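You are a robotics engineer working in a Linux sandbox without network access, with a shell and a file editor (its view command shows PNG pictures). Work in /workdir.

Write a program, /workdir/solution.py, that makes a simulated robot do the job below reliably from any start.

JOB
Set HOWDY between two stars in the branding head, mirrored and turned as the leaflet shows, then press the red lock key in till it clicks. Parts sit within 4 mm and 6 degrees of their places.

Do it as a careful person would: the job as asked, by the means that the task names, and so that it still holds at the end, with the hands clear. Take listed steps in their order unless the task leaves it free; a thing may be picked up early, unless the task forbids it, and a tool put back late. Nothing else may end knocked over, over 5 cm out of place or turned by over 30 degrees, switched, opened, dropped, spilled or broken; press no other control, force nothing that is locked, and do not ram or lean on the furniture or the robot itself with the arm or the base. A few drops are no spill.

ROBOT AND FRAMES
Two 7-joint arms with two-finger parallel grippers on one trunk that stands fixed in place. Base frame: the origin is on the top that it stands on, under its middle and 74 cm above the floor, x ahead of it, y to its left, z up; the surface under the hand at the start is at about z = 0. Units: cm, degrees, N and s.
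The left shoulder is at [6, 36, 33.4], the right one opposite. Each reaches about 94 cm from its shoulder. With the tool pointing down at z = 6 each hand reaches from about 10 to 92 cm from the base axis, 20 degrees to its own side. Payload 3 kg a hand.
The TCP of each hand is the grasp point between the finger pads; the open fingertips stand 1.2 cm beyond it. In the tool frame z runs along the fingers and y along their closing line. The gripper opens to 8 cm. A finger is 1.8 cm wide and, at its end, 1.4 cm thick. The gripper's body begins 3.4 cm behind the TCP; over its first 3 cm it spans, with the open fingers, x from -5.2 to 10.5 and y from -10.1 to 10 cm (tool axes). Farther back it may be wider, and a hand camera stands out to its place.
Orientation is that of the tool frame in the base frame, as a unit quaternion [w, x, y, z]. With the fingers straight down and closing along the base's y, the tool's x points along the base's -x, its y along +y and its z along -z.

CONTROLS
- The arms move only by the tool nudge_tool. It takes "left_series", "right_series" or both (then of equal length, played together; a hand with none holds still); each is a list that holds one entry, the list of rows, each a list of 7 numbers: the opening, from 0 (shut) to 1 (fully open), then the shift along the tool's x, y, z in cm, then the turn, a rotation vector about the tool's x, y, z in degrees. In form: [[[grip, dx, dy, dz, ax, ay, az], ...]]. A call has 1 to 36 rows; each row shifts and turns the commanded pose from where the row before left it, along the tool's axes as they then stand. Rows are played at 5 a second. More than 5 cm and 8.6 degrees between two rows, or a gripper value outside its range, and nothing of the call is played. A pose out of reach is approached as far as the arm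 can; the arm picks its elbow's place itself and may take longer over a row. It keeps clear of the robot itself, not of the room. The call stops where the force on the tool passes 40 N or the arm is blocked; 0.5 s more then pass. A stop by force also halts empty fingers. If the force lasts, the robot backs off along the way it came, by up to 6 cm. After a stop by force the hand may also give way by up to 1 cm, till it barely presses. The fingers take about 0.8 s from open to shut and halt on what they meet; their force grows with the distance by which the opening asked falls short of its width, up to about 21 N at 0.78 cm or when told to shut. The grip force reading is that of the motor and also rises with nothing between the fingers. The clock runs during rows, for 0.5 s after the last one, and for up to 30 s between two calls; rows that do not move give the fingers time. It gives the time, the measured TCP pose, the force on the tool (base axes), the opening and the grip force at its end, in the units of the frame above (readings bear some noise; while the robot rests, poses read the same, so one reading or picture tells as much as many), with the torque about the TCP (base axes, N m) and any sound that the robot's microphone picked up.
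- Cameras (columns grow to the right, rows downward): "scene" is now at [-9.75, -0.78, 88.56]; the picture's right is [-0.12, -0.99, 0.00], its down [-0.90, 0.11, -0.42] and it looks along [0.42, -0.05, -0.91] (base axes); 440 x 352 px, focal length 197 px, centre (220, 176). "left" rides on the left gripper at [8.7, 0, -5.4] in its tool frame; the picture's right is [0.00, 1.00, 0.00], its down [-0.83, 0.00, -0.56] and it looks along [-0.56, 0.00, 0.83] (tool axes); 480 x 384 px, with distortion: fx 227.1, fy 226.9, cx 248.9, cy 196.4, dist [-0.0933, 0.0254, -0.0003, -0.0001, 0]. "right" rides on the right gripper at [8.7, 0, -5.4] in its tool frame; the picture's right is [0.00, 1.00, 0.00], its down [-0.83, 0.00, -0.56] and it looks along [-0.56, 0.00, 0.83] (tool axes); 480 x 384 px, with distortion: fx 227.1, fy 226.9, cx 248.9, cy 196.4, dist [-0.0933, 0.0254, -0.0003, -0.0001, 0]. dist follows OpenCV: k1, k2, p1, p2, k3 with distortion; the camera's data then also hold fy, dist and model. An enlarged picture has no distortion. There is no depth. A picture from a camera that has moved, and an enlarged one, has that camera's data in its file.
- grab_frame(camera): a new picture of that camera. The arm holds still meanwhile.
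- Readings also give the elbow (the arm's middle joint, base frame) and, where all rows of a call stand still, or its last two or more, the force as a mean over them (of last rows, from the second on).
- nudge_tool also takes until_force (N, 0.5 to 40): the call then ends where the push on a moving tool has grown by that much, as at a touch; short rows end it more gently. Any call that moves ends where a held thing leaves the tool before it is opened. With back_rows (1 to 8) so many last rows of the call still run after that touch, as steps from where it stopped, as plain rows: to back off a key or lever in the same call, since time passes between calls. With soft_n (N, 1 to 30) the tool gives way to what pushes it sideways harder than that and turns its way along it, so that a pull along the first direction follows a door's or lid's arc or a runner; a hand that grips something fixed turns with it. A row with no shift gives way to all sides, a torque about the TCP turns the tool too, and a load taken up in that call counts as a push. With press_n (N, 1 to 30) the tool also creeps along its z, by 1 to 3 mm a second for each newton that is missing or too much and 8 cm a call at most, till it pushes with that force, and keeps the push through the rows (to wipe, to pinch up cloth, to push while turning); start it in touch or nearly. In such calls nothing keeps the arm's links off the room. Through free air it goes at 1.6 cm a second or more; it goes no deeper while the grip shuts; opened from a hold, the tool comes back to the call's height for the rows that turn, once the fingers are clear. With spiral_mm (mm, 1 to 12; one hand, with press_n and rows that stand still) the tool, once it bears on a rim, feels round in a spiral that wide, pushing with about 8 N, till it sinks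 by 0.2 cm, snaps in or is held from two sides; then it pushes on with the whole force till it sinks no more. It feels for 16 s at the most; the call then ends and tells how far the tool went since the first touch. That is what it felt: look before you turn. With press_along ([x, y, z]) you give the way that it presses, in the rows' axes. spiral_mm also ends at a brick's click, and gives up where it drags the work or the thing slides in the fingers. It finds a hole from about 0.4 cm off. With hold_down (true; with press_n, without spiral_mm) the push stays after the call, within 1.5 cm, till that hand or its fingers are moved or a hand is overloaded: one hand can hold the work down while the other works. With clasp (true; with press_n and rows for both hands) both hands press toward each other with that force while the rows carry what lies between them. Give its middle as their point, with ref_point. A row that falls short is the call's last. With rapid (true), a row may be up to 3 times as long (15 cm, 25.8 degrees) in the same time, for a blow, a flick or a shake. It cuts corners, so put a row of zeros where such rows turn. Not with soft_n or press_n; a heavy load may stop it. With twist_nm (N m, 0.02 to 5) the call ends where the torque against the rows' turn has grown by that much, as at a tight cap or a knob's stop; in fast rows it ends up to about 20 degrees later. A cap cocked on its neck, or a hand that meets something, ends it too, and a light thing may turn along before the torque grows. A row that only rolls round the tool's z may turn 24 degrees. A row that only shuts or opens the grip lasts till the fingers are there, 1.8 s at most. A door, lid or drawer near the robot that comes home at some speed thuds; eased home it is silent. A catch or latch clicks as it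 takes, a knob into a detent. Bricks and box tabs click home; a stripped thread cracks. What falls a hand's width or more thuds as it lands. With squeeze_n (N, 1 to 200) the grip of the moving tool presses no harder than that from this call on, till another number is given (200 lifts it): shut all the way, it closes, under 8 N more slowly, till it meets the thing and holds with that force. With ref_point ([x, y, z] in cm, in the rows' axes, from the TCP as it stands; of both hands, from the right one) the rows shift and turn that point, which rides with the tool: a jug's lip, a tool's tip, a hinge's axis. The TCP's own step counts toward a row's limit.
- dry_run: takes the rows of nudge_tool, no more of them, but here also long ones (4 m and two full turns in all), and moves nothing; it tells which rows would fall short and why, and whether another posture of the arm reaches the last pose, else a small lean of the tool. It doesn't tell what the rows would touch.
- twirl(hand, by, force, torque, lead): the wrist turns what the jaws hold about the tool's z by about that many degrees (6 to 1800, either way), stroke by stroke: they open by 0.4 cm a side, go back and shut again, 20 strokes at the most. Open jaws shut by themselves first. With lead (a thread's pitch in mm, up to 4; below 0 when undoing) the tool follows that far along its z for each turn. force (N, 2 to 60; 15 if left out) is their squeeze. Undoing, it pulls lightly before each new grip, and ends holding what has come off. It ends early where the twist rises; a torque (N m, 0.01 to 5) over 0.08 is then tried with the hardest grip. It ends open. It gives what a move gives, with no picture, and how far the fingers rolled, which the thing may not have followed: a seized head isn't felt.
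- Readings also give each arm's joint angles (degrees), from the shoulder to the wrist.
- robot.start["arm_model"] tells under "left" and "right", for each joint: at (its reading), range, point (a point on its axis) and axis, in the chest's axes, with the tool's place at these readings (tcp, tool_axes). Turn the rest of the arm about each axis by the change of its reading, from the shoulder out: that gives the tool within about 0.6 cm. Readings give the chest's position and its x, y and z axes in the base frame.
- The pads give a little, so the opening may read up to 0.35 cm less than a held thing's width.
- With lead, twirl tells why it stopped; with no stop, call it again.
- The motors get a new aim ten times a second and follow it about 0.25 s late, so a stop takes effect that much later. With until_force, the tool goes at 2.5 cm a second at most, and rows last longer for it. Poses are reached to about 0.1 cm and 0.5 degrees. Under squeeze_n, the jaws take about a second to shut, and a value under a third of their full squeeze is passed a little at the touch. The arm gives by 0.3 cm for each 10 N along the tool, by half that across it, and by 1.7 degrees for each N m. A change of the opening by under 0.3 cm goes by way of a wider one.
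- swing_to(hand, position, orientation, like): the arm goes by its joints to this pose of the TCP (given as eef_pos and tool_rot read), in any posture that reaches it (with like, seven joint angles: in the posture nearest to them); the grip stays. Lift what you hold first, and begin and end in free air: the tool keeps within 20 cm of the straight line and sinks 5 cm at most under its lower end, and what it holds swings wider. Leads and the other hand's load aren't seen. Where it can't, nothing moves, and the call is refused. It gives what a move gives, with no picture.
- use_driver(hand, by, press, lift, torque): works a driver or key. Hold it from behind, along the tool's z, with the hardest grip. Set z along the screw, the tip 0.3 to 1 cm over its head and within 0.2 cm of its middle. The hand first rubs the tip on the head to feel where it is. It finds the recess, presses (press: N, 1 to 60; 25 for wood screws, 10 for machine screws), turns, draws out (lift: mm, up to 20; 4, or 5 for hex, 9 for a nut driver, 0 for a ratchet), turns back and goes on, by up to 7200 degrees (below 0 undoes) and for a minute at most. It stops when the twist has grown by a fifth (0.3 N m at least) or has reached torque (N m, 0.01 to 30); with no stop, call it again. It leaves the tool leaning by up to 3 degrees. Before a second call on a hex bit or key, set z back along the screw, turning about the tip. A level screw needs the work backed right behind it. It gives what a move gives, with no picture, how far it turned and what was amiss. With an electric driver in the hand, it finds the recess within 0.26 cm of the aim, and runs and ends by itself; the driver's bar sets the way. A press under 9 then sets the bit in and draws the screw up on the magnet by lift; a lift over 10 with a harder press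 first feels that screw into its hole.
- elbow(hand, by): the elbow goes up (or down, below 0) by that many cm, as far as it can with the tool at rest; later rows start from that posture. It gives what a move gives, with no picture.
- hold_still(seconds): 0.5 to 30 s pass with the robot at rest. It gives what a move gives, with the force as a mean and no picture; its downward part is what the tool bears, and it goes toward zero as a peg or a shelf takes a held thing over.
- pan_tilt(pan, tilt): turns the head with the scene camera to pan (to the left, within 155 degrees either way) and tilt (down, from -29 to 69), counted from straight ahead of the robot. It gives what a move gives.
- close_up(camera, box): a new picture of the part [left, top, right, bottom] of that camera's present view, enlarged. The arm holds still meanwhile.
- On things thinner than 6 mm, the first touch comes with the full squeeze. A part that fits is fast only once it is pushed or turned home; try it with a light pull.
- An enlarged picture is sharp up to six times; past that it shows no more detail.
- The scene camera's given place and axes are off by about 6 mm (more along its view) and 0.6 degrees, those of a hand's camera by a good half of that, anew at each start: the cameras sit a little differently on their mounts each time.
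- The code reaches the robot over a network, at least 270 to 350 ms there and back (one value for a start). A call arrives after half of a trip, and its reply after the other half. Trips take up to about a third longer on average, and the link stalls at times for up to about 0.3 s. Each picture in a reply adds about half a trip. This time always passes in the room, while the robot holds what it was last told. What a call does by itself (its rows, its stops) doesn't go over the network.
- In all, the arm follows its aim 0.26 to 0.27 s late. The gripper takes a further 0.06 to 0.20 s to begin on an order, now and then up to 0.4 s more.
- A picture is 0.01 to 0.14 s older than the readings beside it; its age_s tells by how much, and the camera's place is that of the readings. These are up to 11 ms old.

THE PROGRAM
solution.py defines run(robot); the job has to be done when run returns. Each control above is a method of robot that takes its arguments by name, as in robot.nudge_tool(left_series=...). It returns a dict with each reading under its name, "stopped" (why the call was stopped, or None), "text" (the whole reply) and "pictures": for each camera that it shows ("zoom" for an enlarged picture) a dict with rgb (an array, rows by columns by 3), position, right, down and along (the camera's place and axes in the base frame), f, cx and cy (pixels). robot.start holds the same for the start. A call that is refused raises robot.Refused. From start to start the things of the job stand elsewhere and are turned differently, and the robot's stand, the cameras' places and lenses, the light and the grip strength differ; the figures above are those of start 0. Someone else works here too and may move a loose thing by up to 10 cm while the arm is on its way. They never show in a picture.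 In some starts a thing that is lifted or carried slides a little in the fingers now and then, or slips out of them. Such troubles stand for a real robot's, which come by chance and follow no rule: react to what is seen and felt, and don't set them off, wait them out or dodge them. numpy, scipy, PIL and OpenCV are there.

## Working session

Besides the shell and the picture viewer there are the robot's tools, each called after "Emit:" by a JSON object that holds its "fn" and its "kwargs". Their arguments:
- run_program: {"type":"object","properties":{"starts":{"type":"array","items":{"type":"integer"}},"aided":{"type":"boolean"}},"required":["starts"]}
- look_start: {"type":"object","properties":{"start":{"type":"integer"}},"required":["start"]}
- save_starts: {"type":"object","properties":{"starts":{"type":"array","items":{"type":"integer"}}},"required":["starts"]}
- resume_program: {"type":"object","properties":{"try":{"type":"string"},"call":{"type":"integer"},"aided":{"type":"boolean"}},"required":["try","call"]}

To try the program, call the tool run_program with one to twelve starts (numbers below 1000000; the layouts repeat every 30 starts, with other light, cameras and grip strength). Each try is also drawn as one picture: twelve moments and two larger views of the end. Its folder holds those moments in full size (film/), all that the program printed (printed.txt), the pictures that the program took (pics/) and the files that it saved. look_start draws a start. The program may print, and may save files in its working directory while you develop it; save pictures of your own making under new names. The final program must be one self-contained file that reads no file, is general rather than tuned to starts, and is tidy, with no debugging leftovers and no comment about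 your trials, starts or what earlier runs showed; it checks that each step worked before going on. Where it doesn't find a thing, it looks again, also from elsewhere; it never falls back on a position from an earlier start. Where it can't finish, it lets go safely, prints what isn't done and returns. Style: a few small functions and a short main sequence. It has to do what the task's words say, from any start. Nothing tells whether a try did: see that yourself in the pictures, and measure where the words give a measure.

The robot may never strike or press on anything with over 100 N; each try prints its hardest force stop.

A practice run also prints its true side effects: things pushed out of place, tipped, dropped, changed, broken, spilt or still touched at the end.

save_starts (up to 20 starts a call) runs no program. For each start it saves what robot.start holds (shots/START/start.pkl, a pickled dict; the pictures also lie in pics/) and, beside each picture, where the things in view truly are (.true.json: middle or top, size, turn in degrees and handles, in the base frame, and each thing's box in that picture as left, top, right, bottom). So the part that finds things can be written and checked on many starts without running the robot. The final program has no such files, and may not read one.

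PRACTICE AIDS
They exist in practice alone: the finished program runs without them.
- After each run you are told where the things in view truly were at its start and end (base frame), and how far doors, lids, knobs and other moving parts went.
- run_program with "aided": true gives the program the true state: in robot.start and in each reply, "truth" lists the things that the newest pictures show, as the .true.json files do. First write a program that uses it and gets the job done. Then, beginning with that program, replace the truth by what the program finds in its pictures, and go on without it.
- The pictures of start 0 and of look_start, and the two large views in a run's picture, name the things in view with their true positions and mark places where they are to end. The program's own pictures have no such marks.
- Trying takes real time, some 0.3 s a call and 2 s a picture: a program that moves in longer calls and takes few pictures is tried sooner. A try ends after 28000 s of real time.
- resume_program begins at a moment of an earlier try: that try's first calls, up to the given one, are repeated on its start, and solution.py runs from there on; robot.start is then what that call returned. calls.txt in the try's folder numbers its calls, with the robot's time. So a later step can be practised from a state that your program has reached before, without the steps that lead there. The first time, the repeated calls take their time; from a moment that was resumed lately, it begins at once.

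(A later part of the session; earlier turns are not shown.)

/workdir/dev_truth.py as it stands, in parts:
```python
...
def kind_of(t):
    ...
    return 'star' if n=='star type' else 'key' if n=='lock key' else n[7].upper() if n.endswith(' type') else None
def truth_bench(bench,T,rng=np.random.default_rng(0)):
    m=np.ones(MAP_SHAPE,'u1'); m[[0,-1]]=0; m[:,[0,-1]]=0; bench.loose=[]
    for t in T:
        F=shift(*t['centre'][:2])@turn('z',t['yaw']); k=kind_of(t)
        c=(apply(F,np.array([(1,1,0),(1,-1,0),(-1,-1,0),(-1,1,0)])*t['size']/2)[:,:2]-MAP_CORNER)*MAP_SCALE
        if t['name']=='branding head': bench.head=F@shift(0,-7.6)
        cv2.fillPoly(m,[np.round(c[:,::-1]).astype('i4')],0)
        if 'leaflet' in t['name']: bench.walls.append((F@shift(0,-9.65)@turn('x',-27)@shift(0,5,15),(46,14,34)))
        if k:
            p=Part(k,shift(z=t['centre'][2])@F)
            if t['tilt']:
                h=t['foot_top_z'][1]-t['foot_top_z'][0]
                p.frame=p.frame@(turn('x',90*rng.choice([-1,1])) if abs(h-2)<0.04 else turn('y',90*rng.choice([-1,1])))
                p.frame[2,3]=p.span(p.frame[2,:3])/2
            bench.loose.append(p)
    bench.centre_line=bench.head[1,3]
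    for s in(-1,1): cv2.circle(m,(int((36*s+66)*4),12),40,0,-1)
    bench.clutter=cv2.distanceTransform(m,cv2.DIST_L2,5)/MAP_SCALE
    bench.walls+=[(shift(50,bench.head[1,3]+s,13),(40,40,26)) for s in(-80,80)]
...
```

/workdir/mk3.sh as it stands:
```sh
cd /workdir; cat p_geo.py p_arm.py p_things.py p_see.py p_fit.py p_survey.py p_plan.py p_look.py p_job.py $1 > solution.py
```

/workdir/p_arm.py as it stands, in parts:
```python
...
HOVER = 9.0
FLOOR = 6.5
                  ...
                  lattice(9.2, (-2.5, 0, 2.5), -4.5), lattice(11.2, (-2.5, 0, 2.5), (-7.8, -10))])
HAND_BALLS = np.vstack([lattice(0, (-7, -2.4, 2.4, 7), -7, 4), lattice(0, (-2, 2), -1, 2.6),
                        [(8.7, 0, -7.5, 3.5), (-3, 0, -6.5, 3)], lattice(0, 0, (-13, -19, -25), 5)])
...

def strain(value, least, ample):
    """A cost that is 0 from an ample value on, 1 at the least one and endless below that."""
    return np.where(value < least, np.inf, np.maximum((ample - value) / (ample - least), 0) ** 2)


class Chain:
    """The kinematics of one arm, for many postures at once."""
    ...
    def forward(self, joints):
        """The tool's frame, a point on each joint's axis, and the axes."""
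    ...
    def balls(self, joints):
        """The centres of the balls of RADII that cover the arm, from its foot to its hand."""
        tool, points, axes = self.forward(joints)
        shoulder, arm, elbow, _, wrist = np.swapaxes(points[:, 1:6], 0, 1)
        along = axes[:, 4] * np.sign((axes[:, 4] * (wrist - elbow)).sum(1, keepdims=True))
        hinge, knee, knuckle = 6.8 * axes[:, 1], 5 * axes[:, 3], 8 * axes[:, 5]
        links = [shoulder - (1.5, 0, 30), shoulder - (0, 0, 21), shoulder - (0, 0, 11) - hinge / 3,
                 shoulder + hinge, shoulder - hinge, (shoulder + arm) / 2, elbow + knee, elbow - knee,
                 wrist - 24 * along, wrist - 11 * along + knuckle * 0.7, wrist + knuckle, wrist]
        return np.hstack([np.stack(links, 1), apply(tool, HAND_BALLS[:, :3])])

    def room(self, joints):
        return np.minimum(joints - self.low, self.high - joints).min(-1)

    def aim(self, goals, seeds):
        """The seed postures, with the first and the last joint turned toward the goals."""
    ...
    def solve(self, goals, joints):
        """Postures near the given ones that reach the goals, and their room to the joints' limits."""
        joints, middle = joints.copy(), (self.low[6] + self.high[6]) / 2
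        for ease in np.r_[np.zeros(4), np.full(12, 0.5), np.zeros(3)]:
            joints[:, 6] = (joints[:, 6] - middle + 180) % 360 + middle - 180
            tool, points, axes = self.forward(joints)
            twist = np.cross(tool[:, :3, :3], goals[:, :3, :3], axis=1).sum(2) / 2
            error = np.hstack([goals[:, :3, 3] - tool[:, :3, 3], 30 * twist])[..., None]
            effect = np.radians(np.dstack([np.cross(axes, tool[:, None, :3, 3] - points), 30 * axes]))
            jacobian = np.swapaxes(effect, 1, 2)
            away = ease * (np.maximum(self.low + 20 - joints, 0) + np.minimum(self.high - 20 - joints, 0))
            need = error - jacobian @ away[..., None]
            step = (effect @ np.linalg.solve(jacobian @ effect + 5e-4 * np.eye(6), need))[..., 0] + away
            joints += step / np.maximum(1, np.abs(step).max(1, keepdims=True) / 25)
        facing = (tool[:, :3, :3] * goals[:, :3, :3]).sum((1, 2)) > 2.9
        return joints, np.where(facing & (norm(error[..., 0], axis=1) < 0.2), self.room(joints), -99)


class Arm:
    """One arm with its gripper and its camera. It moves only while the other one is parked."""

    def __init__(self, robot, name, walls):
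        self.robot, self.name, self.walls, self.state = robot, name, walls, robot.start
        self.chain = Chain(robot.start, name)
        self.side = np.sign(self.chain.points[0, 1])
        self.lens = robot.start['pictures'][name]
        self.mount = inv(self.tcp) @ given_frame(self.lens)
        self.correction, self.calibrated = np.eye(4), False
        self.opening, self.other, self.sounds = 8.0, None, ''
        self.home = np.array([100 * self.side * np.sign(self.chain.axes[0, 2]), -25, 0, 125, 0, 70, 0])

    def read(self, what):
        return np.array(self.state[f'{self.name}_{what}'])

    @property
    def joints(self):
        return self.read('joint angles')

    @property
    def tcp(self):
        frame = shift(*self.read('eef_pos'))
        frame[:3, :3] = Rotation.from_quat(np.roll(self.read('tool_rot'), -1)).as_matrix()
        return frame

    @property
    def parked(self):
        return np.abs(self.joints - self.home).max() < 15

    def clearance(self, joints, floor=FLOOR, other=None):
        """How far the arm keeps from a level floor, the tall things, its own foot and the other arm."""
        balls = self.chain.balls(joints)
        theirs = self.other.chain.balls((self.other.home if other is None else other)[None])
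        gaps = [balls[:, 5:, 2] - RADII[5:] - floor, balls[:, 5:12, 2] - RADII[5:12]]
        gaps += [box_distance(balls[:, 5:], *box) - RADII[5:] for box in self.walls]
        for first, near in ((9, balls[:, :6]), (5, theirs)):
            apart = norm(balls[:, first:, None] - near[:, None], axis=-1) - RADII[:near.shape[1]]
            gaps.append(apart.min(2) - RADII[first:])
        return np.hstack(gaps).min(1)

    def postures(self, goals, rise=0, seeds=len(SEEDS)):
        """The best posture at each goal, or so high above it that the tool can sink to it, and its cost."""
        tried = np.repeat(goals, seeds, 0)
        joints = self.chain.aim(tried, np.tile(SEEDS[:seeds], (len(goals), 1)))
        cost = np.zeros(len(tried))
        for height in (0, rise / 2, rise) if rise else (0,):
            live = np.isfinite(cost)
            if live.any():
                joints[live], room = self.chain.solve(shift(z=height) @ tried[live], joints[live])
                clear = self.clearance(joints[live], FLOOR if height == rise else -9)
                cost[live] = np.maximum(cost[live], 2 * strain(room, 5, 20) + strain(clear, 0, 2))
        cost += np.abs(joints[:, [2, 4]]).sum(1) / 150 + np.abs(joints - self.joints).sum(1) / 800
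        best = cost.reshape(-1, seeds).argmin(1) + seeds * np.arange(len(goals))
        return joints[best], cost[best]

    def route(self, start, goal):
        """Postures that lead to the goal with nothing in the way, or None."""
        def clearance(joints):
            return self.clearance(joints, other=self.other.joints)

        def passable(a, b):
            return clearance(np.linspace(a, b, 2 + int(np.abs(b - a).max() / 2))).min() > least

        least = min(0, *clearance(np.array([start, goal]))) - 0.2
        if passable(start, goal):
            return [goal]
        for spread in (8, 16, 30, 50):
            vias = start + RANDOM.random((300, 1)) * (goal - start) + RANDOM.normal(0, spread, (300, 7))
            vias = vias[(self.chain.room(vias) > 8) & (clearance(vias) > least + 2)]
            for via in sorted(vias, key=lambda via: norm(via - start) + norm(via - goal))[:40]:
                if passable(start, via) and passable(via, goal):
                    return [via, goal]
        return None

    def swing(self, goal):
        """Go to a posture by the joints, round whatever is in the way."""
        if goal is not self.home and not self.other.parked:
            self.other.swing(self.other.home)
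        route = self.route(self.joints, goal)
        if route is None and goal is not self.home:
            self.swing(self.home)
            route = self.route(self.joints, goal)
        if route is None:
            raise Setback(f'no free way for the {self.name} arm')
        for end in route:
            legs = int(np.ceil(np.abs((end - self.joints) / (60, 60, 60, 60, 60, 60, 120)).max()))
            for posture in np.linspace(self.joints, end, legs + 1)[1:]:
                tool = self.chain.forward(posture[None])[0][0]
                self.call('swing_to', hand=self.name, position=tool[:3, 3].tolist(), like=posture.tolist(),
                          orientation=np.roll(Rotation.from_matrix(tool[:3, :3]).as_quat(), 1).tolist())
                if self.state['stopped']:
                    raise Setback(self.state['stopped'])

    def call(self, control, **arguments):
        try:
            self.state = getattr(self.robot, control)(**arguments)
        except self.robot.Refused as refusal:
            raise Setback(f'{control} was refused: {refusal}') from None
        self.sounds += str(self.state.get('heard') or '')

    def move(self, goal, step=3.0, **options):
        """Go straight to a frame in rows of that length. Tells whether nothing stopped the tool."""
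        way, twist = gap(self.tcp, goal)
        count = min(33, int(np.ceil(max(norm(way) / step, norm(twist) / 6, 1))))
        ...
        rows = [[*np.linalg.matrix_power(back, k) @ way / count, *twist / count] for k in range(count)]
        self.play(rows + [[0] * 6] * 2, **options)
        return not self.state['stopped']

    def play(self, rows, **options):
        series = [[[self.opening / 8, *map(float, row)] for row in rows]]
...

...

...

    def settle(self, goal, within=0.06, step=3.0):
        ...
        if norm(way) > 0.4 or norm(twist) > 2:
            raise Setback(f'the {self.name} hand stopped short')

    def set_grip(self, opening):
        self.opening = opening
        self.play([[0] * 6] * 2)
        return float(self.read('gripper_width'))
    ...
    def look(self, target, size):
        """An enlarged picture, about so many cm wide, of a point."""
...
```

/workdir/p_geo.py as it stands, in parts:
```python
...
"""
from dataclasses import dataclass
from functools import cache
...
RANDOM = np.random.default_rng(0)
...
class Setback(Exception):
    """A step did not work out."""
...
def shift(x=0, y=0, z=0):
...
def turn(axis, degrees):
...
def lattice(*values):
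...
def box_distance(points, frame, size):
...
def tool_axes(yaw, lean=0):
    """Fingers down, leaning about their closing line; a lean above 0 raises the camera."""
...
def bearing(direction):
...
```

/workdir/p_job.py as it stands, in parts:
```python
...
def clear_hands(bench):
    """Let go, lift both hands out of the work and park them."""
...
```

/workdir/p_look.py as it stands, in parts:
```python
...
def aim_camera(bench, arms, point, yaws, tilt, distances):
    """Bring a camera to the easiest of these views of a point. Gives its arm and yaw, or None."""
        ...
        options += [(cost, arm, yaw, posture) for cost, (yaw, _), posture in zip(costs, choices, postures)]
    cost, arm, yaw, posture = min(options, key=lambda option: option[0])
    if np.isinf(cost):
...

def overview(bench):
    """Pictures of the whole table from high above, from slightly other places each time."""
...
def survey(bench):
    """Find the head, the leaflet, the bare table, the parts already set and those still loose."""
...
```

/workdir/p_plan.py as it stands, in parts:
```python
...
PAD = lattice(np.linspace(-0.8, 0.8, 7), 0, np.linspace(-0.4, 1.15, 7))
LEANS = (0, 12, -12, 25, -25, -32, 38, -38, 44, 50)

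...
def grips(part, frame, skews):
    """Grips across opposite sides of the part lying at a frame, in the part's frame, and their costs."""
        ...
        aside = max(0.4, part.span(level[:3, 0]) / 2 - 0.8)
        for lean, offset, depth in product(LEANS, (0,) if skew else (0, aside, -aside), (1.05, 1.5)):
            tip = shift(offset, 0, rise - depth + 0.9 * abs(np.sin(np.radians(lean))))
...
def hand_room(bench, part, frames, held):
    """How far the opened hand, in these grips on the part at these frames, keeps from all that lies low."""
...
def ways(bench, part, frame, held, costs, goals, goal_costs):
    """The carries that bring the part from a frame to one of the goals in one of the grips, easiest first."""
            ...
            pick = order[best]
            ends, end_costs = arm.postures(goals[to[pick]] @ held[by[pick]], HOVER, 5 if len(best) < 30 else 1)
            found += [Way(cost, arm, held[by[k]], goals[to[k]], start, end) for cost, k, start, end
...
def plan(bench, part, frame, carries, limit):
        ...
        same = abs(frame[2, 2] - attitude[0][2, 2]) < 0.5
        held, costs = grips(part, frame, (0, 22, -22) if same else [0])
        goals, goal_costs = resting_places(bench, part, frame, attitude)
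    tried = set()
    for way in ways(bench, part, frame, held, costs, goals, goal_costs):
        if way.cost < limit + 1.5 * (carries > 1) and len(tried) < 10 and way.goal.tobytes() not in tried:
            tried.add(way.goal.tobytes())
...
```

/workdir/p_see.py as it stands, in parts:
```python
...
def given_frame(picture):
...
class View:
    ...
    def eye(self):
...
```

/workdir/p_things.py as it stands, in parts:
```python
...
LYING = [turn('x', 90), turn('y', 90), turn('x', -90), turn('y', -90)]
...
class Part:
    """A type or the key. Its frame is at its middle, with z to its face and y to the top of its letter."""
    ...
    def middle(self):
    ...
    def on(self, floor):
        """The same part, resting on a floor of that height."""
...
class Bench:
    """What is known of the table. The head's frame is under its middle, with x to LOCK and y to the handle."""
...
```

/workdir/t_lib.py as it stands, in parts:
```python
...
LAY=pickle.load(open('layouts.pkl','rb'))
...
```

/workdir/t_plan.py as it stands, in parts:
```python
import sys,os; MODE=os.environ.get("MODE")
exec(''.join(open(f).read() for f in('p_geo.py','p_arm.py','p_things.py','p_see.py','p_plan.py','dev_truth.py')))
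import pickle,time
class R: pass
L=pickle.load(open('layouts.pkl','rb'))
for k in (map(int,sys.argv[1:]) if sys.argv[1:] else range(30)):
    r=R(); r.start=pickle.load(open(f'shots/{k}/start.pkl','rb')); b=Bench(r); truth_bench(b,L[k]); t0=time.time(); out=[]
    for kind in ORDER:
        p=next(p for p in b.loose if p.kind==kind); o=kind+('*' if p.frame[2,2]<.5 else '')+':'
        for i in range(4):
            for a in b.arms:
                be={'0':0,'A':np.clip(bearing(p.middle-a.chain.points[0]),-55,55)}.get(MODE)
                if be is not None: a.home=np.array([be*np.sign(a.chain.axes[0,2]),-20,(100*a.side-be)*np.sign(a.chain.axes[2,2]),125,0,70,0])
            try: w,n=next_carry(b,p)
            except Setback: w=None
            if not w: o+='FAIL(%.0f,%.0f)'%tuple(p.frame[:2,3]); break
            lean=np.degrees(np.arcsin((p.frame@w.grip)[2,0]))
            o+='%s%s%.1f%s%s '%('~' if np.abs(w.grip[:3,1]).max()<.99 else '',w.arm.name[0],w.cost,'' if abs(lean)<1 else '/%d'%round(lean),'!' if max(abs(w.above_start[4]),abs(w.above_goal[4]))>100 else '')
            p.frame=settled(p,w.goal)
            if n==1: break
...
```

View /workdir/pics/a.png

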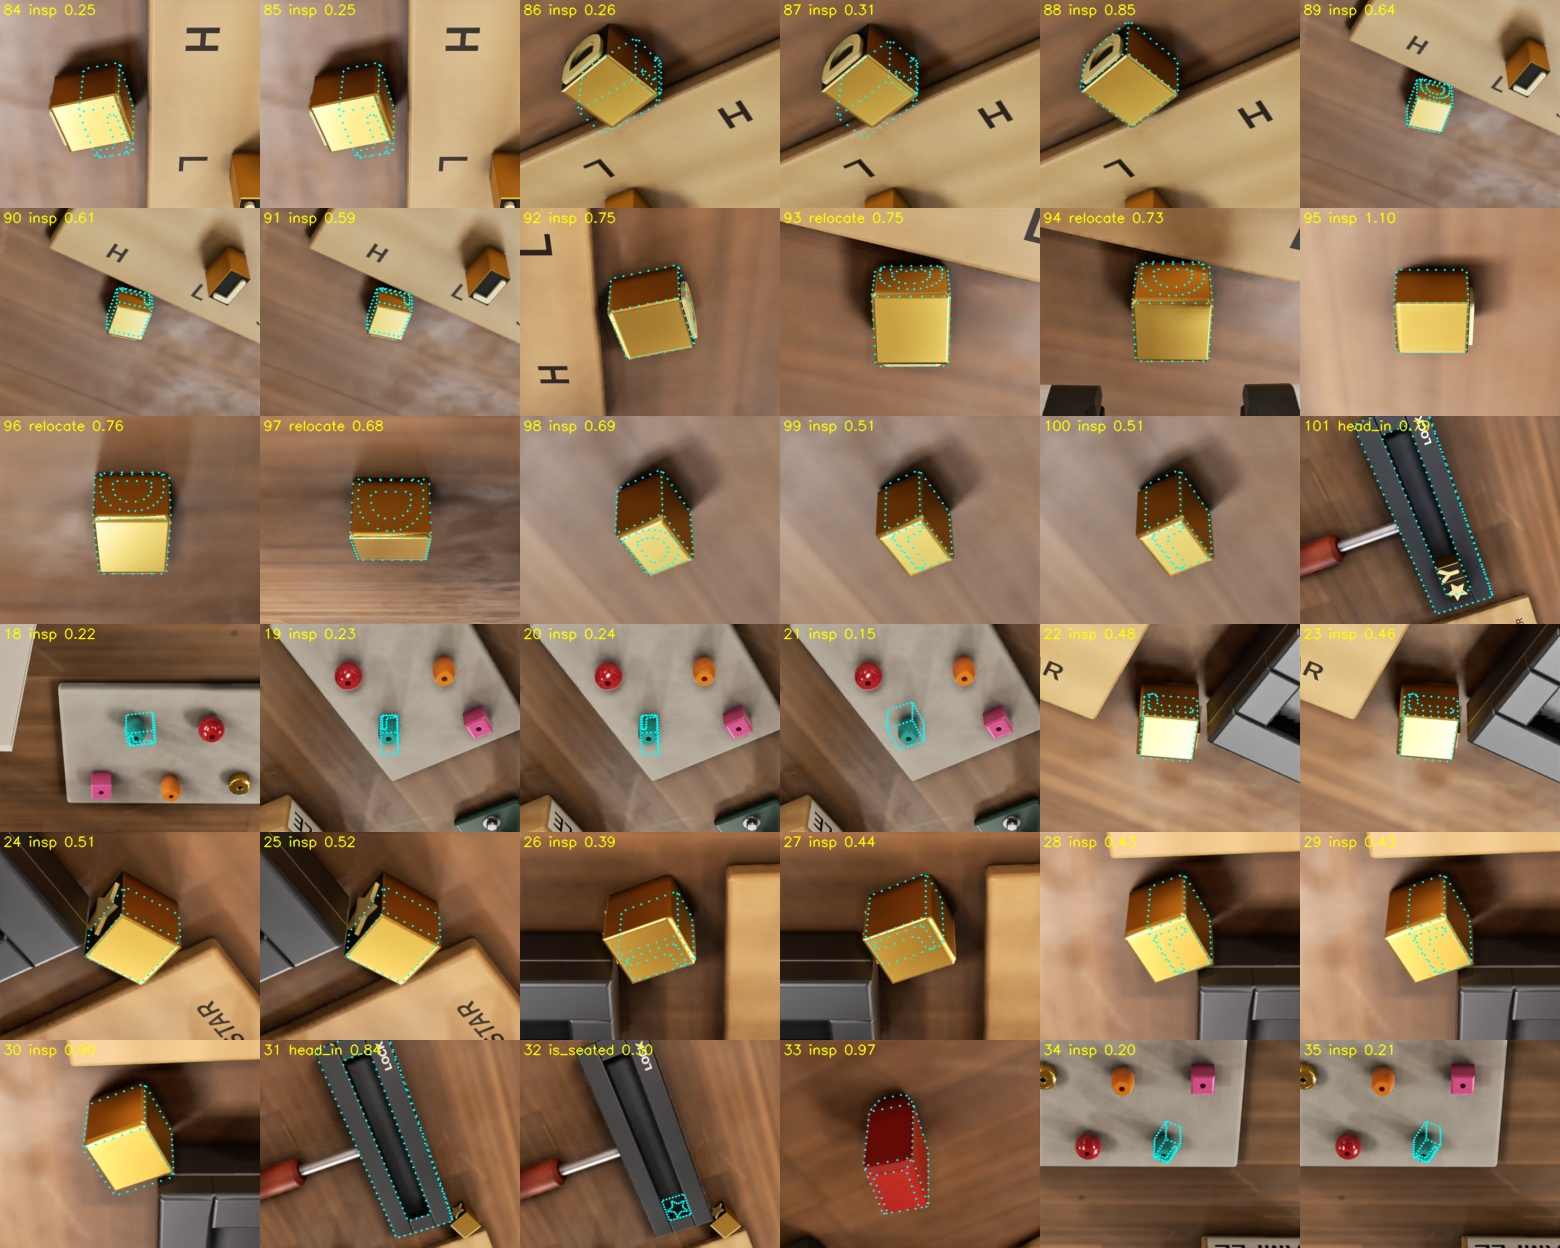

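```bash
cd /workdir
python3 - <<'E'
s=open('p_arm.py').read()
a=s.index("HAND_BALLS = "); b=s.index("def strain")
s=s[:a]+'''HAND_BALLS = np.vstack([lattice(0, (-7, -2.4, 2.4, 7), -7, 3.9), lattice(0, (-2, 2), -1, 2.5),
                        [(8.8, 0, -6.8, 2.8), (-3, 0, -6.5, 3.1)],
                        [(0, 0, -13, 5), (0, 0, -19, 6.5), (0, 0, -25, 5.5)]])
RADII = np.r_[10.5, 9, 5.8, 6.7, 6.7, 6.7, 6.3, 6.3, 6.5, 6, 6.2, 5.3, HAND_BALLS[:, 3]]
# Postures to start the search from: elbow up, elbow aside, wrist turned over, arm bent round its own foot.
SEEDS = np.array([(0, 25, 0, 120, 0, 40, 0),
                  (70, 25, -70, 120, 0, 40, 0), (-70, 25, 70, 120, 0, 40, 0),
                  (0, 17, 0, 160, 143, 0, 0), (0, 17, 0, 160, -143, 0, 0),
                  (103, 78, -78, 155, 55, 105, 0), (-103, 78, 78, 155, -55, 105, 0)], float)


'''+s[b:]
s=s.replace('''        links = [shoulder - (1.5, 0, 30), shoulder - (0, 0, 21), shoulder - (0, 0, 11) - hinge / 3,
''','''        foot = shoulder * (1, 0.98, 0)
        links = [foot + (-0.3, 0, 3.6), foot + (0.6, 0, 13.2), shoulder - (0, 0, 11) - hinge / 3,
''')
a=s.index("class Arm:"); b=s.index("    def call(")
s=s[:a]+'''class Arm:
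    """One arm with its gripper and its camera. It moves only while the other one is parked."""

    def __init__(self, robot, name, walls):
        self.robot, self.name, self.walls, self.state = robot, name, walls, robot.start
        self.chain = Chain(robot.start, name)
        self.side = np.sign(self.chain.points[0, 1])
        self.lens = robot.start['pictures'][name]
        self.mount = inv(self.tcp) @ given_frame(self.lens)
        self.correction, self.calibrated = np.eye(4), False
        self.opening, self.other, self.sounds = 8.0, None, ''
        self.balked, self.way_back = np.empty((0, 4, 4)), None
        self.home = np.array([0, -20, 100 * self.side * np.sign(self.chain.axes[2, 2]), 125, 0, 70, 0])

    def read(self, what):
        return np.array(self.state[f'{self.name}_{what}'])

    @property
    def joints(self):
        return self.read('joint angles')

    @property
    def tcp(self):
        frame = shift(*self.read('eef_pos'))
        frame[:3, :3] = Rotation.from_quat(np.roll(self.read('tool_rot'), -1)).as_matrix()
        return frame

    @property
    def parked(self):
        return np.abs(self.joints - self.home).max() < 20

    def clearance(self, joints, other, floor=FLOOR):
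        """How far the arm keeps from a level floor and the tall things, and how far from the robot."""
        balls, theirs = self.chain.balls(joints), self.other.chain.balls(other[None])
        room = [balls[:, 5:, 2] - RADII[5:] - floor, balls[:, 5:12, 2] - RADII[5:12]]
        room += [box_distance(balls[:, 5:], *box) - RADII[5:] for box in self.walls]
        body = [(norm(balls[:, first:, None] - near[:, None], axis=-1) - RADII[:near.shape[1]]).min(2)
                - RADII[first:] for first, near in ((9, balls[:, :6]), (5, theirs))]
        return np.hstack(room).min(1), np.hstack(body).min(1)

    def dislike(self, goals):
        """A cost for the tool frames that are like those which the arm has failed to reach."""
        apart = (goals[:, None] - self.balked)[:, :, :3] ** 2
        return 3 * np.exp(-8 * apart[..., :3].sum((2, 3)) - apart[..., :2, 3].sum(2) / 16).sum(1)

    def balk(self, goal, reason):
        self.balked = np.append(self.balked, [goal], 0)
        raise Setback(f'the {self.name} arm {reason}')

    def postures(self, goals, rise=0, seeds=len(SEEDS)):
        """The best posture at each goal, or so high above it that the tool can sink to it, and its cost."""
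        tried = np.repeat(goals, seeds, 0)
        joints = self.chain.aim(tried, np.tile(SEEDS[:seeds], (len(goals), 1)))
        cost = np.zeros(len(tried))
        for height in (0, rise / 2, rise) if rise else (0,):
            live = np.isfinite(cost)
            if live.any():
                joints[live], play = self.chain.solve(shift(z=height) @ tried[live], joints[live])
                room, body = self.clearance(joints[live], self.other.home, FLOOR if height == rise else -9)
                strains = 2 * strain(play, 5, 20) + strain(room, 0, 2) + 3 * strain(body, 0, 4.5)
                cost[live] = np.maximum(cost[live], strains)
        cost += np.abs(joints[:, [2, 4]]).sum(1) / 150 + np.abs(joints - self.joints).sum(1) / 800
        best = cost.reshape(-1, seeds).argmin(1) + seeds * np.arange(len(goals))
        return joints[best], cost[best] + self.dislike(goals)

    def route(self, goal, direct):
        """Postures that lead from the present one to the goal with nothing in the way, or None."""
        def spare(joints):
            return (np.transpose(self.clearance(joints, self.other.joints)) - least).min(1)

        def passable(a, b):
            return spare(np.linspace(a, b, 2 + int(np.abs(b - a).max() / 2))).min() > 0

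        start = self.joints
        least = np.minimum(np.min(self.clearance(np.array([start, goal]), self.other.joints), 1), (0, 3)) - 0.3
        if direct and passable(start, goal):
            return [start, goal]
        for spread in (8, 16, 30, 50, 70):
            vias = start + RANDOM.random((400, 1)) * (goal - start) + RANDOM.normal(0, spread, (400, 7))
            vias = vias[(self.chain.play(vias) > 8) & (spare(vias) > 2)]
            vias = sorted(vias, key=lambda via: norm(via - start) + norm(via - goal))[:30]
            firsts = [via for via in vias if passable(start, via)]
            lasts = [via for via in vias if passable(via, goal)]
            for first, last in sorted(product(firsts, lasts), key=lambda pair: norm(np.subtract(*pair)))[:30]:
                if passable(first, last):
                    return [start, first, last, goal]
        return None

    def follow(self, route, leg):
        """Swing along a route in legs of so many degrees. Tells whether the robot agreed to all of them."""
        for start, end in zip(route, route[1:]):
            legs = int(np.ceil(np.abs((end - start) / (1, 1, 1, 1, 1, 1, 2)).max() / leg))
            for posture in np.linspace(start, end, legs + 1)[1:]:
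                tool = self.chain.forward(posture[None])[0][0]
                quaternion = np.roll(Rotation.from_matrix(tool[:3, :3]).as_quat(), 1)
                try:
                    self.call('swing_to', hand=self.name, position=tool[:3, 3].tolist(),
                              orientation=quaternion.tolist(), like=posture.tolist())
                except self.robot.Refused:
                    return False
                if self.state['stopped']:
                    self.balk(tool, self.state['stopped'])
        return True

    def swing(self, goal):
        """Go to a posture by the joints, round whatever is in the way."""
        if goal is not self.home and not self.other.parked:
            self.other.swing(self.other.home)
        for leg, direct in ((60, True), (25, True), (25, False)):
            route = self.route(goal, direct)
            if route and self.follow(route, leg):
                return
        self.balk(self.chain.forward(goal[None])[0][0], 'found no free way')

'''+s[b:]
s=s.replace('''        try:
            self.state = getattr(self.robot, control)(**arguments)
        except self.robot.Refused as refusal:
            raise Setback(f'{control} was refused: {refusal}') from None
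''','''        self.state = getattr(self.robot, control)(**arguments)
''')
s=s.replace("    def room(self, joints):\n","    def play(self, joints):\n        \"\"\"How far the joints are from their limits.\"\"\"\n").replace("self.room(joints), -99","self.play(joints), -99").replace("and their room to the joints' limits","and the play that is left to their joints")
s=s.replace("raise Setback(f'the {self.name} hand stopped short')","self.balk(goal, 'stopped short')")
s=s.replace("self.play(rows + ","self.nudge(rows + ").replace("def play(self, rows","def nudge(self, rows").replace("self.play([[0]","self.nudge([[0]")
open('p_arm.py','w').write(s)

s=open('p_plan.py').read()
s=s.replace("38, -38, 44, 50)","38, -38, 44, 50, 56)")
s=s.replace("(0,) if skew else (0, aside, -aside), (1.05, 1.5))","(0, aside, -aside), (1.05, 1.5))")
s=s.replace("HOVER, 5 if len(best) < 30 else 1)","HOVER, 3 if len(best) < 50 else 1)")
open('p_plan.py','w').write(s)
s=open('t_plan.py').read()
a=s.index("            for a in b.arms:\n"); b=s.index("            try: w,n")
s=s[:a]+s[b:]
s=s.replace("            p.frame=settled","""            for q0,q1 in((w.arm.home,w.above_start),(w.above_start,w.above_goal),(w.above_goal,w.arm.home)):
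                st=w.arm.state,w.arm.other.state; w.arm.state={w.arm.name+'_joint angles':q0}; w.arm.other.state={w.arm.other.name+'_joint angles':w.arm.other.home}
                rt=w.arm.route(q1,True); o+='X' if rt is None else 'v' if len(rt)>2 else ''; w.arm.state,w.arm.other.state=st
            p.frame=settled""").replace("'!' if max(abs(w.above_start[4]),abs(w.above_goal[4]))>100 else ''","'!' if max(abs(w.above_start[4]),abs(w.above_goal[4]))>100 else '@' if w.above_start[1]>60 and w.above_start[3]>140 else ''")
open('t_plan.py','w').write(s)
E
export OMP_NUM_THREADS=1; (python3 t_plan.py 3 6 9 12 15 16 27 28 22 > o_0.txt ) & (python3 t_plan.py 0 1 2 4 5 7 8 10 11 13 14 17 18 19 20 21 23 24 25 26 29 >o_1.txt); wait; cat o_0.txt o_1.txt
```

```text
3 57s star:r2.2/-32 vvvr1.3 vvY:l0.9 vvr1.8 vD:~r4.5/38 vvvr1.3 vW:r2.0/12 vO:r2.1 vH:r1.5 vstar:l4.1/56 vvl1.9/12 vvkey:l1.4 v
6 25s star:l0.9 vvY:l1.7/-12 vvvl1.6 vvD:r1.8 vvW:l1.6 vvO:l1.5/12 H:r2.6/-12 vvstar:r4.0/-25 vvvr1.4 vvkey:l1.2 v
9 46s star:r1.0 vY:l2.3 vvD:r2.5/50 vvr1.5 vvvW:l2.3 vvO*:l0.6 vvr2.4/-32 vvvr2.2 vvH:l1.1 vvstar:l4.7/50 vvl1.4 key:l1.5 v
12 47s star:l2.1/25 vY:l1.6/-12 vvl2.0 vvD:r1.9/25 vvvr2.6 vW:r1.9/12 vO:r2.2 vH:l3.6/-32 vvvr2.5/-12 vvstar:r1.1 vvkey:l1.0 v
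15 36s star:r4.2/44 vvvl2.7/25 vvY:r2.8 vD*:l0.6 vvl2.2/-32 vvl2.7/12 vW:r2.3 vvO:l2.2/12 vvH:r1.9 vvstar:r3.0/12 vvkey:l1.0 vv
16 48s star:l6.4/50@ vvvl2.3/12 vvY:r1.7 vvD:r1.3 vvvr1.9/12 vvvW:r1.7/12 vvO:r1.7 vvH:r1.2 vvstar:r1.4 vvkey:l1.2 vv
27 17s star:r2.7/44 vvl2.9/25 vvY:r2.2 vD:r1.3 vW:l2.7/12 vvO:r1.9 vvH:l1.9 vvstar:l1.1 vvkey:l1.0 v
28 47s star*:r2.4/-32 vvr2.5/25 vY:l1.6/-12 vvl1.8 vvD:r1.5 vvW:r1.3/12 vO:l1.7/12 vH:r1.1 vvstar*:FAIL(16,-30)key:l2.0/12 v
22 60s star:l1.8/12 vvY:l2.4/38 vvvl1.6 vvD:r2.1 vvW*:l0.5 vvr1.8/-32 vvvl3.1/25 vO:r0.6 vvr1.9 vvH:r5.5/44 vvl1.7 vstar:l1.3 vkey:l1.3 v
0 5s star:r3.4 vY:l2.0 vvD:r1.2 vvW:l1.6 vvO:l1.7/12 vH:r1.7 vvstar:l1.4 vkey:l1.7/12 
1 9s star:r2.2 vvY:l1.9 vvD:r3.2/-12 vvW:l2.1 vvO*:l2.4/-32 vvvl1.8 vvH:l1.1 vvstar:r1.5 vvkey:l2.5/-25 vv
2 45s star:l3.4/25 vvY:l2.3/12 vvl1.8 vvD:r3.2/12 vW:~r5.2/56 vr3.0/12 vvO:r1.6/12 vvH:l1.5 vvstar:l1.3 vvkey:l1.3 vv
4 11s star*:l3.9/50 vvl1.1 vvY:l2.6 vvD:r2.1/12 vW*:r2.3/-32 vvr2.2/12 vvO:l2.1 vH:l1.3 vstar:l2.3/-12 vvkey:l1.7 vv
5 31s star:l1.2 Y:l1.8/12 vD:r2.1/-12 vvr2.3/12 vvW:r0.6 vvr1.6 vvO:r1.5/12 vH:r1.1 vvstar:l3.0/25 vvkey:l1.1 vv
7 32s star:r1.6 vvY:l1.1 vvl1.6 vvD:l1.7 vW:l2.1/-12 vvO:r1.7/25 vvr3.0/25 vvH:l1.9 vvstar:l1.7 vvkey:l1.0 vv
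8 44s star:l1.3 vvY:l1.6 vvvl1.6 vvD:r0.9 vvvr1.2 vvW*:l3.9/44! vvvr1.6 vvO*:l3.1/44 vvr1.8 vvH:l1.0 vvstar:r2.8 vvvr0.9 vvkey:l1.6 v
10 45s star:r1.7 vvY*:l2.0/25 vvr2.6/-32 vvl1.7 vvD:r2.0 vvW:l2.2/-12 vvO:l2.3/12 vH:~r5.5/-38 vvvr2.2/12 vvstar:l1.5 vkey:l1.6 v
11 33s star:r0.9 vY:l2.1 vvD:r4.3/44 vvvr1.3 vvW:l2.1 vvO:l1.7/12 vvH:l0.5 vvl1.2 vvstar:r2.6@ vvvkey:l1.1 vv
13 8s star:l2.6/12 vvY:r2.2/12 vvD:r1.2 vW:l2.3 vvO:l2.1/12 vvH:r2.7/25 vvstar:r1.2 vvkey*:r2.6/-32 vvr2.1 vv
14 27s star:l1.8/12 vvY:l1.6 vvD*:r1.2 vvr2.7/50 vvvl1.4 vvW:r1.4/12 vvO:r2.1/-12 vvH:r2.0/38 vr1.2 vvstar:l2.0/-12 vvkey*:l0.9 vvl3.1/-32 vvl1.3 
17 21s star:r1.4 vY:r1.5 vD:r2.7/-12 vvW*:r1.7/-32 vvr1.2/12 vO:l2.8/-12 vH:r1.5 vvstar*:l1.8/25 vvl2.1/-32 vvl1.3 vvkey:l1.6 v
18 20s star:r0.9 vY:r1.6 vvD:l2.4/-12 vvW:l2.9/12 vvO:l1.8 vvH:r1.3 vvvr1.4 vvstar:r2.5/25 vvkey:l1.4 v
19 19s star:r1.8/12 vvY:r2.6/12 vD:r2.3/-12 vvvl1.6/12 vvW:r1.7/12 vO:l1.6/12 vvH:r1.6 vvstar:l1.7/12 vkey:l0.9 v
20 6s star:l2.4/-12 vvY:l1.8 vvD:r1.3 vvW:l2.9/25 vO:l2.1/12 vH:l1.4 vstar:r2.1/12 vvkey:l2.1/12 
21 18s star:r1.0 vvY:r1.6 vvD:r1.8 vvW:r1.8/12 vO:r2.3 vvH:r2.2/-12 vvstar:r3.2/12 vvvkey*:l0.5 vvl3.3/-32! vvl1.7/25 v
23 59s star:l1.2 vvY:r1.8 vvD*:r1.5 vvvr3.2/-32 vvvr3.1/25 vvW:l3.3/-25 vvvl1.7/12 vvO:l2.9 vvvl2.0 vvH*:r1.5 vvvr4.1/-32! vvvr3.1 vvvstar:r1.2 vvkey:l1.2 vv
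24 9s star:l1.8 vvY:r1.4 vD:l1.4 vvW*:r1.9/-32 vvl2.6/-12 vvO:r2.4/-12 vvH:l1.1 vvstar:r1.6 vvkey:l1.4 vv
25 26s star:l1.4 vvY:l2.1 vvD*:r0.8 vr2.9/-32 vvvr2.0/12 vvW:l1.6/-12 vvO:l1.8 vH:l1.4 vstar:l2.7 vvvl1.1 vkey:l1.7/-12 v
26 48s star:r2.0/-12 vvY:r1.5 vvD*:l0.9 vvvl2.3/-32 vvvr2.5/-12 vvW:r1.7/12 vvO:l1.6/12 vH:~r7.1/-38 vvvl1.5 vvstar:r1.1 vvkey:l1.2 v
29 32s star:r1.0 vvY:r1.5 vvD:r2.4/-25 vvl1.2 vvW:l1.9/-25 vvvl1.6 vvO:l1.6/12 vH:l1.3 vstar:l1.1 vkey:l1.4 v
```

```bash
cd /workdir && cat > t_x.py <<'E'
exec(open('t_lib.py').read().split('def tiles')[0])
np.set_printoptions(precision=1,suppress=True,linewidth=170)
k=28
b=Bench(NS(start=pickle.load(open(f'shots/{k}/start.pkl','rb')))); truth_bench(b,LAY[k])
p=min(b.loose,key=lambda p:norm(p.middle[:2]-(15.9,-29.5)))
for a in b.arms:
    for h in ([0,-20,100,125,0,70,0],[0,-20,100,95,0,70,0],[0,-10,95,80,0,70,0]):
        h=np.array(h,float); h[2]*=np.sign(a.home[2]); print(a.chain.forward(h[None])[0][0][:3,3],a.chain.forward(h[None])[1][0,3])
for yaw in range(0,90,15):
    p.frame=Part('star',shift(15.9,-29.5)@turn('z',yaw)@LYING[1]).on(0).frame
    held,costs=grips(p,p.frame,(0,15,-15,30,-30,45)); hr=hand_room(b,p,p.frame,held); ok=hr>.12; T=p.frame@held[ok]
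    o=''
    for a in b.arms:
        q,c=a.postures(T,HOVER); c=c+costs[ok]; i=c.argmin()
        o+=' %s %.1f lean %.0f yaw %.0f r %.1f z %.1f hr %.2f'%(a.name[0],c[i],np.degrees(np.arcsin(T[i,2,0])),bearing(T[i,:,1])-90,norm(T[i,:2,3]-(6,-36)),T[i,2,3],hr[ok][i])
    print(yaw,len(held),ok.sum(),o)
E
OMP_NUM_THREADS=1 python3 t_x.py
```

```text
[ 0.3 82.8 25. ] [-6.2 44.1 62.6]
[-10.4  96.1  47.4] [-6.2 44.1 62.6]
[-5.1 98.3 64.8] [-0.2 44.2 64.4]
[  0.3 -82.9  25. ] [ -6.2 -44.1  62.6]
[-10.4 -96.2  47.4] [ -6.2 -44.1  62.6]
[ -5.1 -98.4  64.8] [ -0.2 -44.2  64.4]
0 1320 938  l 7.8 lean -25 yaw -150 r 13.1 z 2.1 hr 0.65 r inf lean -0 yaw 0 r 11.8 z 2.3 hr 1.10
15 1320 941  l 6.4 lean -32 yaw -150 r 12.5 z 2.6 hr 0.46 r inf lean -0 yaw 15 r 11.8 z 2.3 hr 1.10
30 1320 943  l 4.9 lean -32 yaw -150 r 12.5 z 2.6 hr 0.46 r inf lean -0 yaw 30 r 11.8 z 2.3 hr 1.10
45 1320 939  l 6.4 lean -32 yaw -150 r 12.5 z 2.6 hr 0.46 r inf lean -0 yaw 45 r 11.8 z 2.3 hr 1.10
60 1320 935  l 7.8 lean -25 yaw -150 r 13.1 z 2.1 hr 0.65 r inf lean -0 yaw 60 r 11.8 z 2.3 hr 1.10
75 1320 937  l 7.9 lean -25 yaw -135 r 13.0 z 2.1 hr 0.65 r inf lean -0 yaw 75 r 11.8 z 2.3 hr 1.10
```

```bash
cd /workdir && cat > t_x.py <<'E'
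exec(open('t_lib.py').read().split('def tiles')[0])
np.set_printoptions(precision=1,suppress=True,linewidth=170)
k=28
b=Bench(NS(start=pickle.load(open(f'shots/{k}/start.pkl','rb')))); truth_bench(b,LAY[k]); a=b.arms[1]
p=min(b.loose,key=lambda p:norm(p.middle[:2]-(15.9,-29.5)))
p.frame=Part('star',shift(15.9,-29.5)@turn('z',30)@LYING[1]).on(0).frame
held,costs=grips(p,p.frame,(0,)); hr=hand_room(b,p,p.frame,held); T=p.frame@held
for i in np.nonzero((T[:,2,0]>.72)&(np.abs(T[:,1,1]-.866)<.01))[0]:
    print('lean %.0f r %.1f z %.1f hr %.2f c %.2f'%(np.degrees(np.arcsin(T[i,2,0])),norm(T[i,:2,3]-(6,-36)),T[i,2,3],hr[i],costs[i]))
    G=np.repeat(T[i:i+1],2,0); q=a.chain.aim(G,SEEDS[5:])
    for h in(0,4.5,9):
        q,pl=a.chain.solve(shift(z=h)@G,q); print('   ',h,q[1].round(),pl,*a.clearance(q,a.other.home,-9))
E
OMP_NUM_THREADS=1 python3 t_x.py
```

```text
lean 50 r 12.8 z 2.1 hr -0.44 c 1.49
    0 [-71.  79.  62. 159. -71.  98.  55.] [15. 15.] [-6.8 -0.7] [-0.3 -0.3]
    4.5 [-76.  79.  70. 162. -64. 103.  55.] [11.9 11.9] [-6.2  0.2] [0.5 0.5]
    9 [-79.  80.  80. 164. -56. 107.  56.] [10.1  9.9] [-5.7  2.2] [1.4 1.4]
lean 50 r 13.2 z 2.1 hr -0.33 c 1.73
    0 [-71.  79.  62. 158. -71.  98.  55.] [15.6 15.6] [-7.  -0.5] [0.1 0.1]
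    4.5 [-75.  79.  71. 161. -64. 103.  55.] [12.6 12.5] [-6.4  0.4] [0.9 0.9]
    9 [-79.  80.  80. 163. -56. 107.  56.] [10.8 10.6] [-5.9  2.4] [1.7 1.7]
lean 50 r 12.4 z 2.6 hr -0.54 c 1.75
    0 [-72.  79.  62. 160. -71.  99.  55.] [14. 14.] [-6.5 -0.9] [-0.7 -0.7]
    4.5 [-77.  79.  71. 163. -64. 104.  56.] [11.1 11. ] [-5.9  0.2] [0.3 0.3]
    9 [-80.  80.  81. 165. -56. 108.  56.] [9.3 9.1] [-5.4  2.4] [0.9 0.9]
lean 50 r 12.4 z 2.1 hr -0.54 c 1.49
    0 [-72.  79.  61. 160. -72.  98.  55.] [14.4 14.4] [-6.6 -0.9] [-0.7 -0.7]
    4.5 [-77.  79.  70. 163. -65. 103.  55.] [11.3 11.2] [-6.  0.] [0.2 0.2]
    9 [-80.  80.  80. 165. -57. 107.  56.] [9.4 9.2] [-5.4  2.1] [1. 1.]
lean 56 r 12.9 z 2.1 hr -0.84 c 1.63
    0 [-67.  79.  60. 155. -66. 100.  54.] [19.1 19. ] [-7.4  0.3] [0.8 0.8]
    4.5 [-71.  78.  68. 158. -60. 104.  55.] [15.8 15.7] [-7.3  1. ] [1.2 1.2]
    9 [-75.  79.  77. 160. -53. 108.  57.] [13.7 13.6] [-6.9  2.3] [1.5 1.5]
lean 56 r 13.3 z 2.1 hr -0.84 c 1.89
    0 [-66.  79.  60. 154. -66. 100.  54.] [19.7 19.6] [-7.5  0.5] [1.2 1.2]
    4.5 [-70.  78.  68. 158. -59. 103.  55.] [16.4 16.3] [-7.   1.3] [1.6 1.6]
    9 [-74.  79.  77. 160. -52. 108.  57.] [14.4 14.2] [-7.1  2.6] [1.9 1.9]
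lean 56 r 12.5 z 2.5 hr -0.53 c 1.87
    0 [-68.  79.  61. 156. -66. 100.  55.] [18.1 18. ] [-7.1  0.1] [0.3 0.3]
    4.5 [-72.  78.  69. 159. -59. 104.  56.] [14.9 14.8] [-7.2  0.8] [0.9 0.9]
    9 [-76.  80.  78. 161. -52. 109.  57.] [13.  12.8] [-6.7  2.2] [1.1 1.1]
lean 56 r 12.5 z 2.1 hr -0.84 c 1.63
    0 [-67.  79.  60. 156. -67. 100.  55.] [18.5 18.4] [-7.3  0.1] [0.4 0.4]
    4.5 [-72.  78.  68. 159. -60. 104.  56.] [15.2 15.1] [-7.2  0.7] [0.8 0.8]
    9 [-76.  79.  77. 161. -53. 109.  57.] [13.1 13. ] [-6.7  2. ] [1.1 1.1]
```

```bash
cd /workdir && cat > t_x.py <<'E'
exec(open('t_lib.py').read().split('def tiles')[0])
np.set_printoptions(precision=1,suppress=True,linewidth=170)
k=0; rng=np.random.default_rng(0)
b=Bench(NS(start=pickle.load(open(f'shots/{k}/start.pkl','rb')))); truth_bench(b,LAY[k]); a=b.arms[0]
T=np.array([shift(rng.uniform(18,48),rng.uniform(-25,45),11.5)@tool_axes(rng.uniform(0,360),rng.choice(LEANS[:7])) for _ in range(300)])
q,c=a.postures(T); q=q[c<2]; print(len(q))
def ok(p,r):
    ro,bo=a.clearance(np.linspace(p,r,40),a.other.home); return ro.min()>-.3,bo.min()>min(3,bo[0],bo[-1])-.3
print('pairs',np.mean([ok(q[i],q[i+1]) for i in range(len(q)-1)],0))
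for h in ([-100,-25,0,125,0,70,0],[0,-20,100,125,0,70,0],[0,-25,70,115,0,70,0],[0,-25,80,105,0,60,0],[0,-20,90,95,0,50,0],[0,-30,80,90,0,45,0],[0,-30,90,70,0,30,0],[0,-25,90,50,0,30,0]):
    h=np.array(h,float); h[2]*=np.sign(a.home[2]); print(h,a.chain.forward(h[None])[0][0][:3,3],np.mean([ok(h,x) for x in q],0)*100)
E
OMP_NUM_THREADS=1 python3 t_x.py
```

```text
203
pairs [0.8 1. ]
[-100.  -25.   -0.  125.    0.   70.    0.] [-1.9 80.9 48.1] [ 31.5 100. ]
[   0.  -20. -100.  125.    0.   70.    0.] [ 0.3 82.9 25. ] [10.3 99.5]
[  0. -25. -70. 115.   0.  70.   0.] [22.  86.3 42.5] [ 59.1 100. ]
[  0. -25. -80. 105.   0.  60.   0.] [10.6 96.4 48.7] [ 55.7 100. ]
[  0. -20. -90.  95.   0.  50.   0.] [ -2.4 102.3  56.5] [ 49.3 100. ]
[  0. -30. -80.  90.   0.  45.   0.] [  0.4 102.5  66.5] [ 65.5 100. ]
[  0. -30. -90.  70.   0.  30.   0.] [-22.8  99.4  83.2] [ 67. 100.]
[  0. -25. -90.  50.   0.  30.   0.] [-25.7  87.2 101.2] [ 69. 100.]
```

```bash
cd /workdir && python3 - <<'E'
s=open('p_arm.py').read()
s=s.replace("np.array([0, -20, 100 * self.side * np.sign(self.chain.axes[2, 2]), 125, 0, 70, 0])","np.array([0, -25, 70 * self.side * np.sign(self.chain.axes[2, 2]), 115, 0, 70, 0])")
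open('p_arm.py','w').write(s)
s=open('p_plan.py').read()
s=s.replace("(0, 22, -22) if same","(0, 20, -20, 40, -40) if same")
s=s.replace("""    tried = set()
    for way in ways(bench, part, frame, held, costs, goals, goal_costs):
        if way.cost < limit + 1.5 * (carries > 1) and len(tried)""","""    tried, most = set(), limit + 1.5 * (carries > 1)
    for way in ways(bench, part, frame, held[costs < most], costs[costs < most], goals, goal_costs):
        if way.cost < most and len(tried)""")
open('p_plan.py','w').write(s)
s=open('p_look.py').read()
a=s.index("    cost, arm, yaw, posture = min(options"); b=s.index("def overview")
s=s[:a]+'''    for cost, arm, yaw, posture in sorted(options, key=lambda option: option[0])[:3]:
        with suppress(Setback):
            if np.isfinite(cost):
                arm.swing(posture)
                return arm, yaw
    return None


'''+s[b:]
open('p_look.py','w').write(s)
s=open('p_geo.py').read()
s=s.replace("from dataclasses","from contextlib import suppress\nfrom dataclasses")
open('p_geo.py','w').write(s)
import pickle,numpy as np
L=pickle.load(open('layouts.pkl','rb')); rng=np.random.default_rng(0)
exec(open('dev_truth.py').read().split('def truth_bench')[0])
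T={}
for k in range(30):
    h=next(t for t in L[k] if t['name']=='branding head'); P=[t for t in L[k] if kind_of(t)]
    ly=[t for t in P if t['tilt']]; up=[t for t in P if not t['tilt']]
    if ly: T[k]=(h['centre'][:2],[(kind_of(t),t['centre'],bool(t['tilt']),t['yaw']) for t in ly+[up[i] for i in rng.choice(len(up),2,replace=False)]])
open('exp4.py','w').write('TRUTH=%r\n'%T+'''
import pickle,time
def pk(v):
    p=dict(v.picture); p['rgb']=cv2.imencode('.jpg',p['rgb'],[1,96])[1]; return p,v.arm.correction,v.arm.name
def run(robot):
    b=Bench(robot); clear_hands(b); globals()['list_parts']=lambda b,v:D.update(tiles=[pk(x) for x in v]); D={'things':[]}
    init=Setback.__init__; Setback.__init__=lambda s,*a:(print(*a),init(s,*a))[1]
    survey(b); c=(b.head@shift(0,7.6))[:2,3]; k=min(TRUTH,key=lambda k:norm(c-TRUTH[k][0])); rng=np.random.default_rng(); D['layout']=k; D['head']=b.head; n=[]
    for t in TRUTH[k][1]:
        point=np.r_[t[1][:2]+rng.normal(0,.5,2),1.4]; V=[]; yaws=np.arange(0,360,15)+rng.uniform(0,15)
        while len(yaws) and (aimed:=aim_camera(b,b.arms,point,yaws,50,(24,30,40,55))):
            arm,yaw=aimed; yaws=yaws[np.abs((yaws-yaw+180)%360-180)>35]; V.append(pk(arm.look(point,9)))
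        D['things'].append((t,point,V)); n.append(len(V)); pickle.dump(D,open('views.pkl','wb'))
    print(k,n)
''')
E
sh mk3.sh exp4.py; OMP_NUM_THREADS=1 python3 t_plan.py 28 16 0
```

```text
28 71s star*:r2.4/-32 vr2.5/25 vY:l1.6/-12 vl1.8 vD:r1.5 vW:r1.3/12 O:l1.7/12 H:r1.1 star*:FAIL(16,-30)key:l2.0/12 
16 56s star:l6.4/50@ vvl2.3/12 Y:r1.7 D:r1.3 vvvr1.9/12 vvW:r1.7/12 O:r1.7 H:r1.2 vstar:r1.4 vkey:l1.2 
0 3s star:r3.4 Y:l2.0 vD:r1.2 W:l1.6 O:l1.7/12 vH:r1.7 star:l1.4 key:l1.7/12 
```

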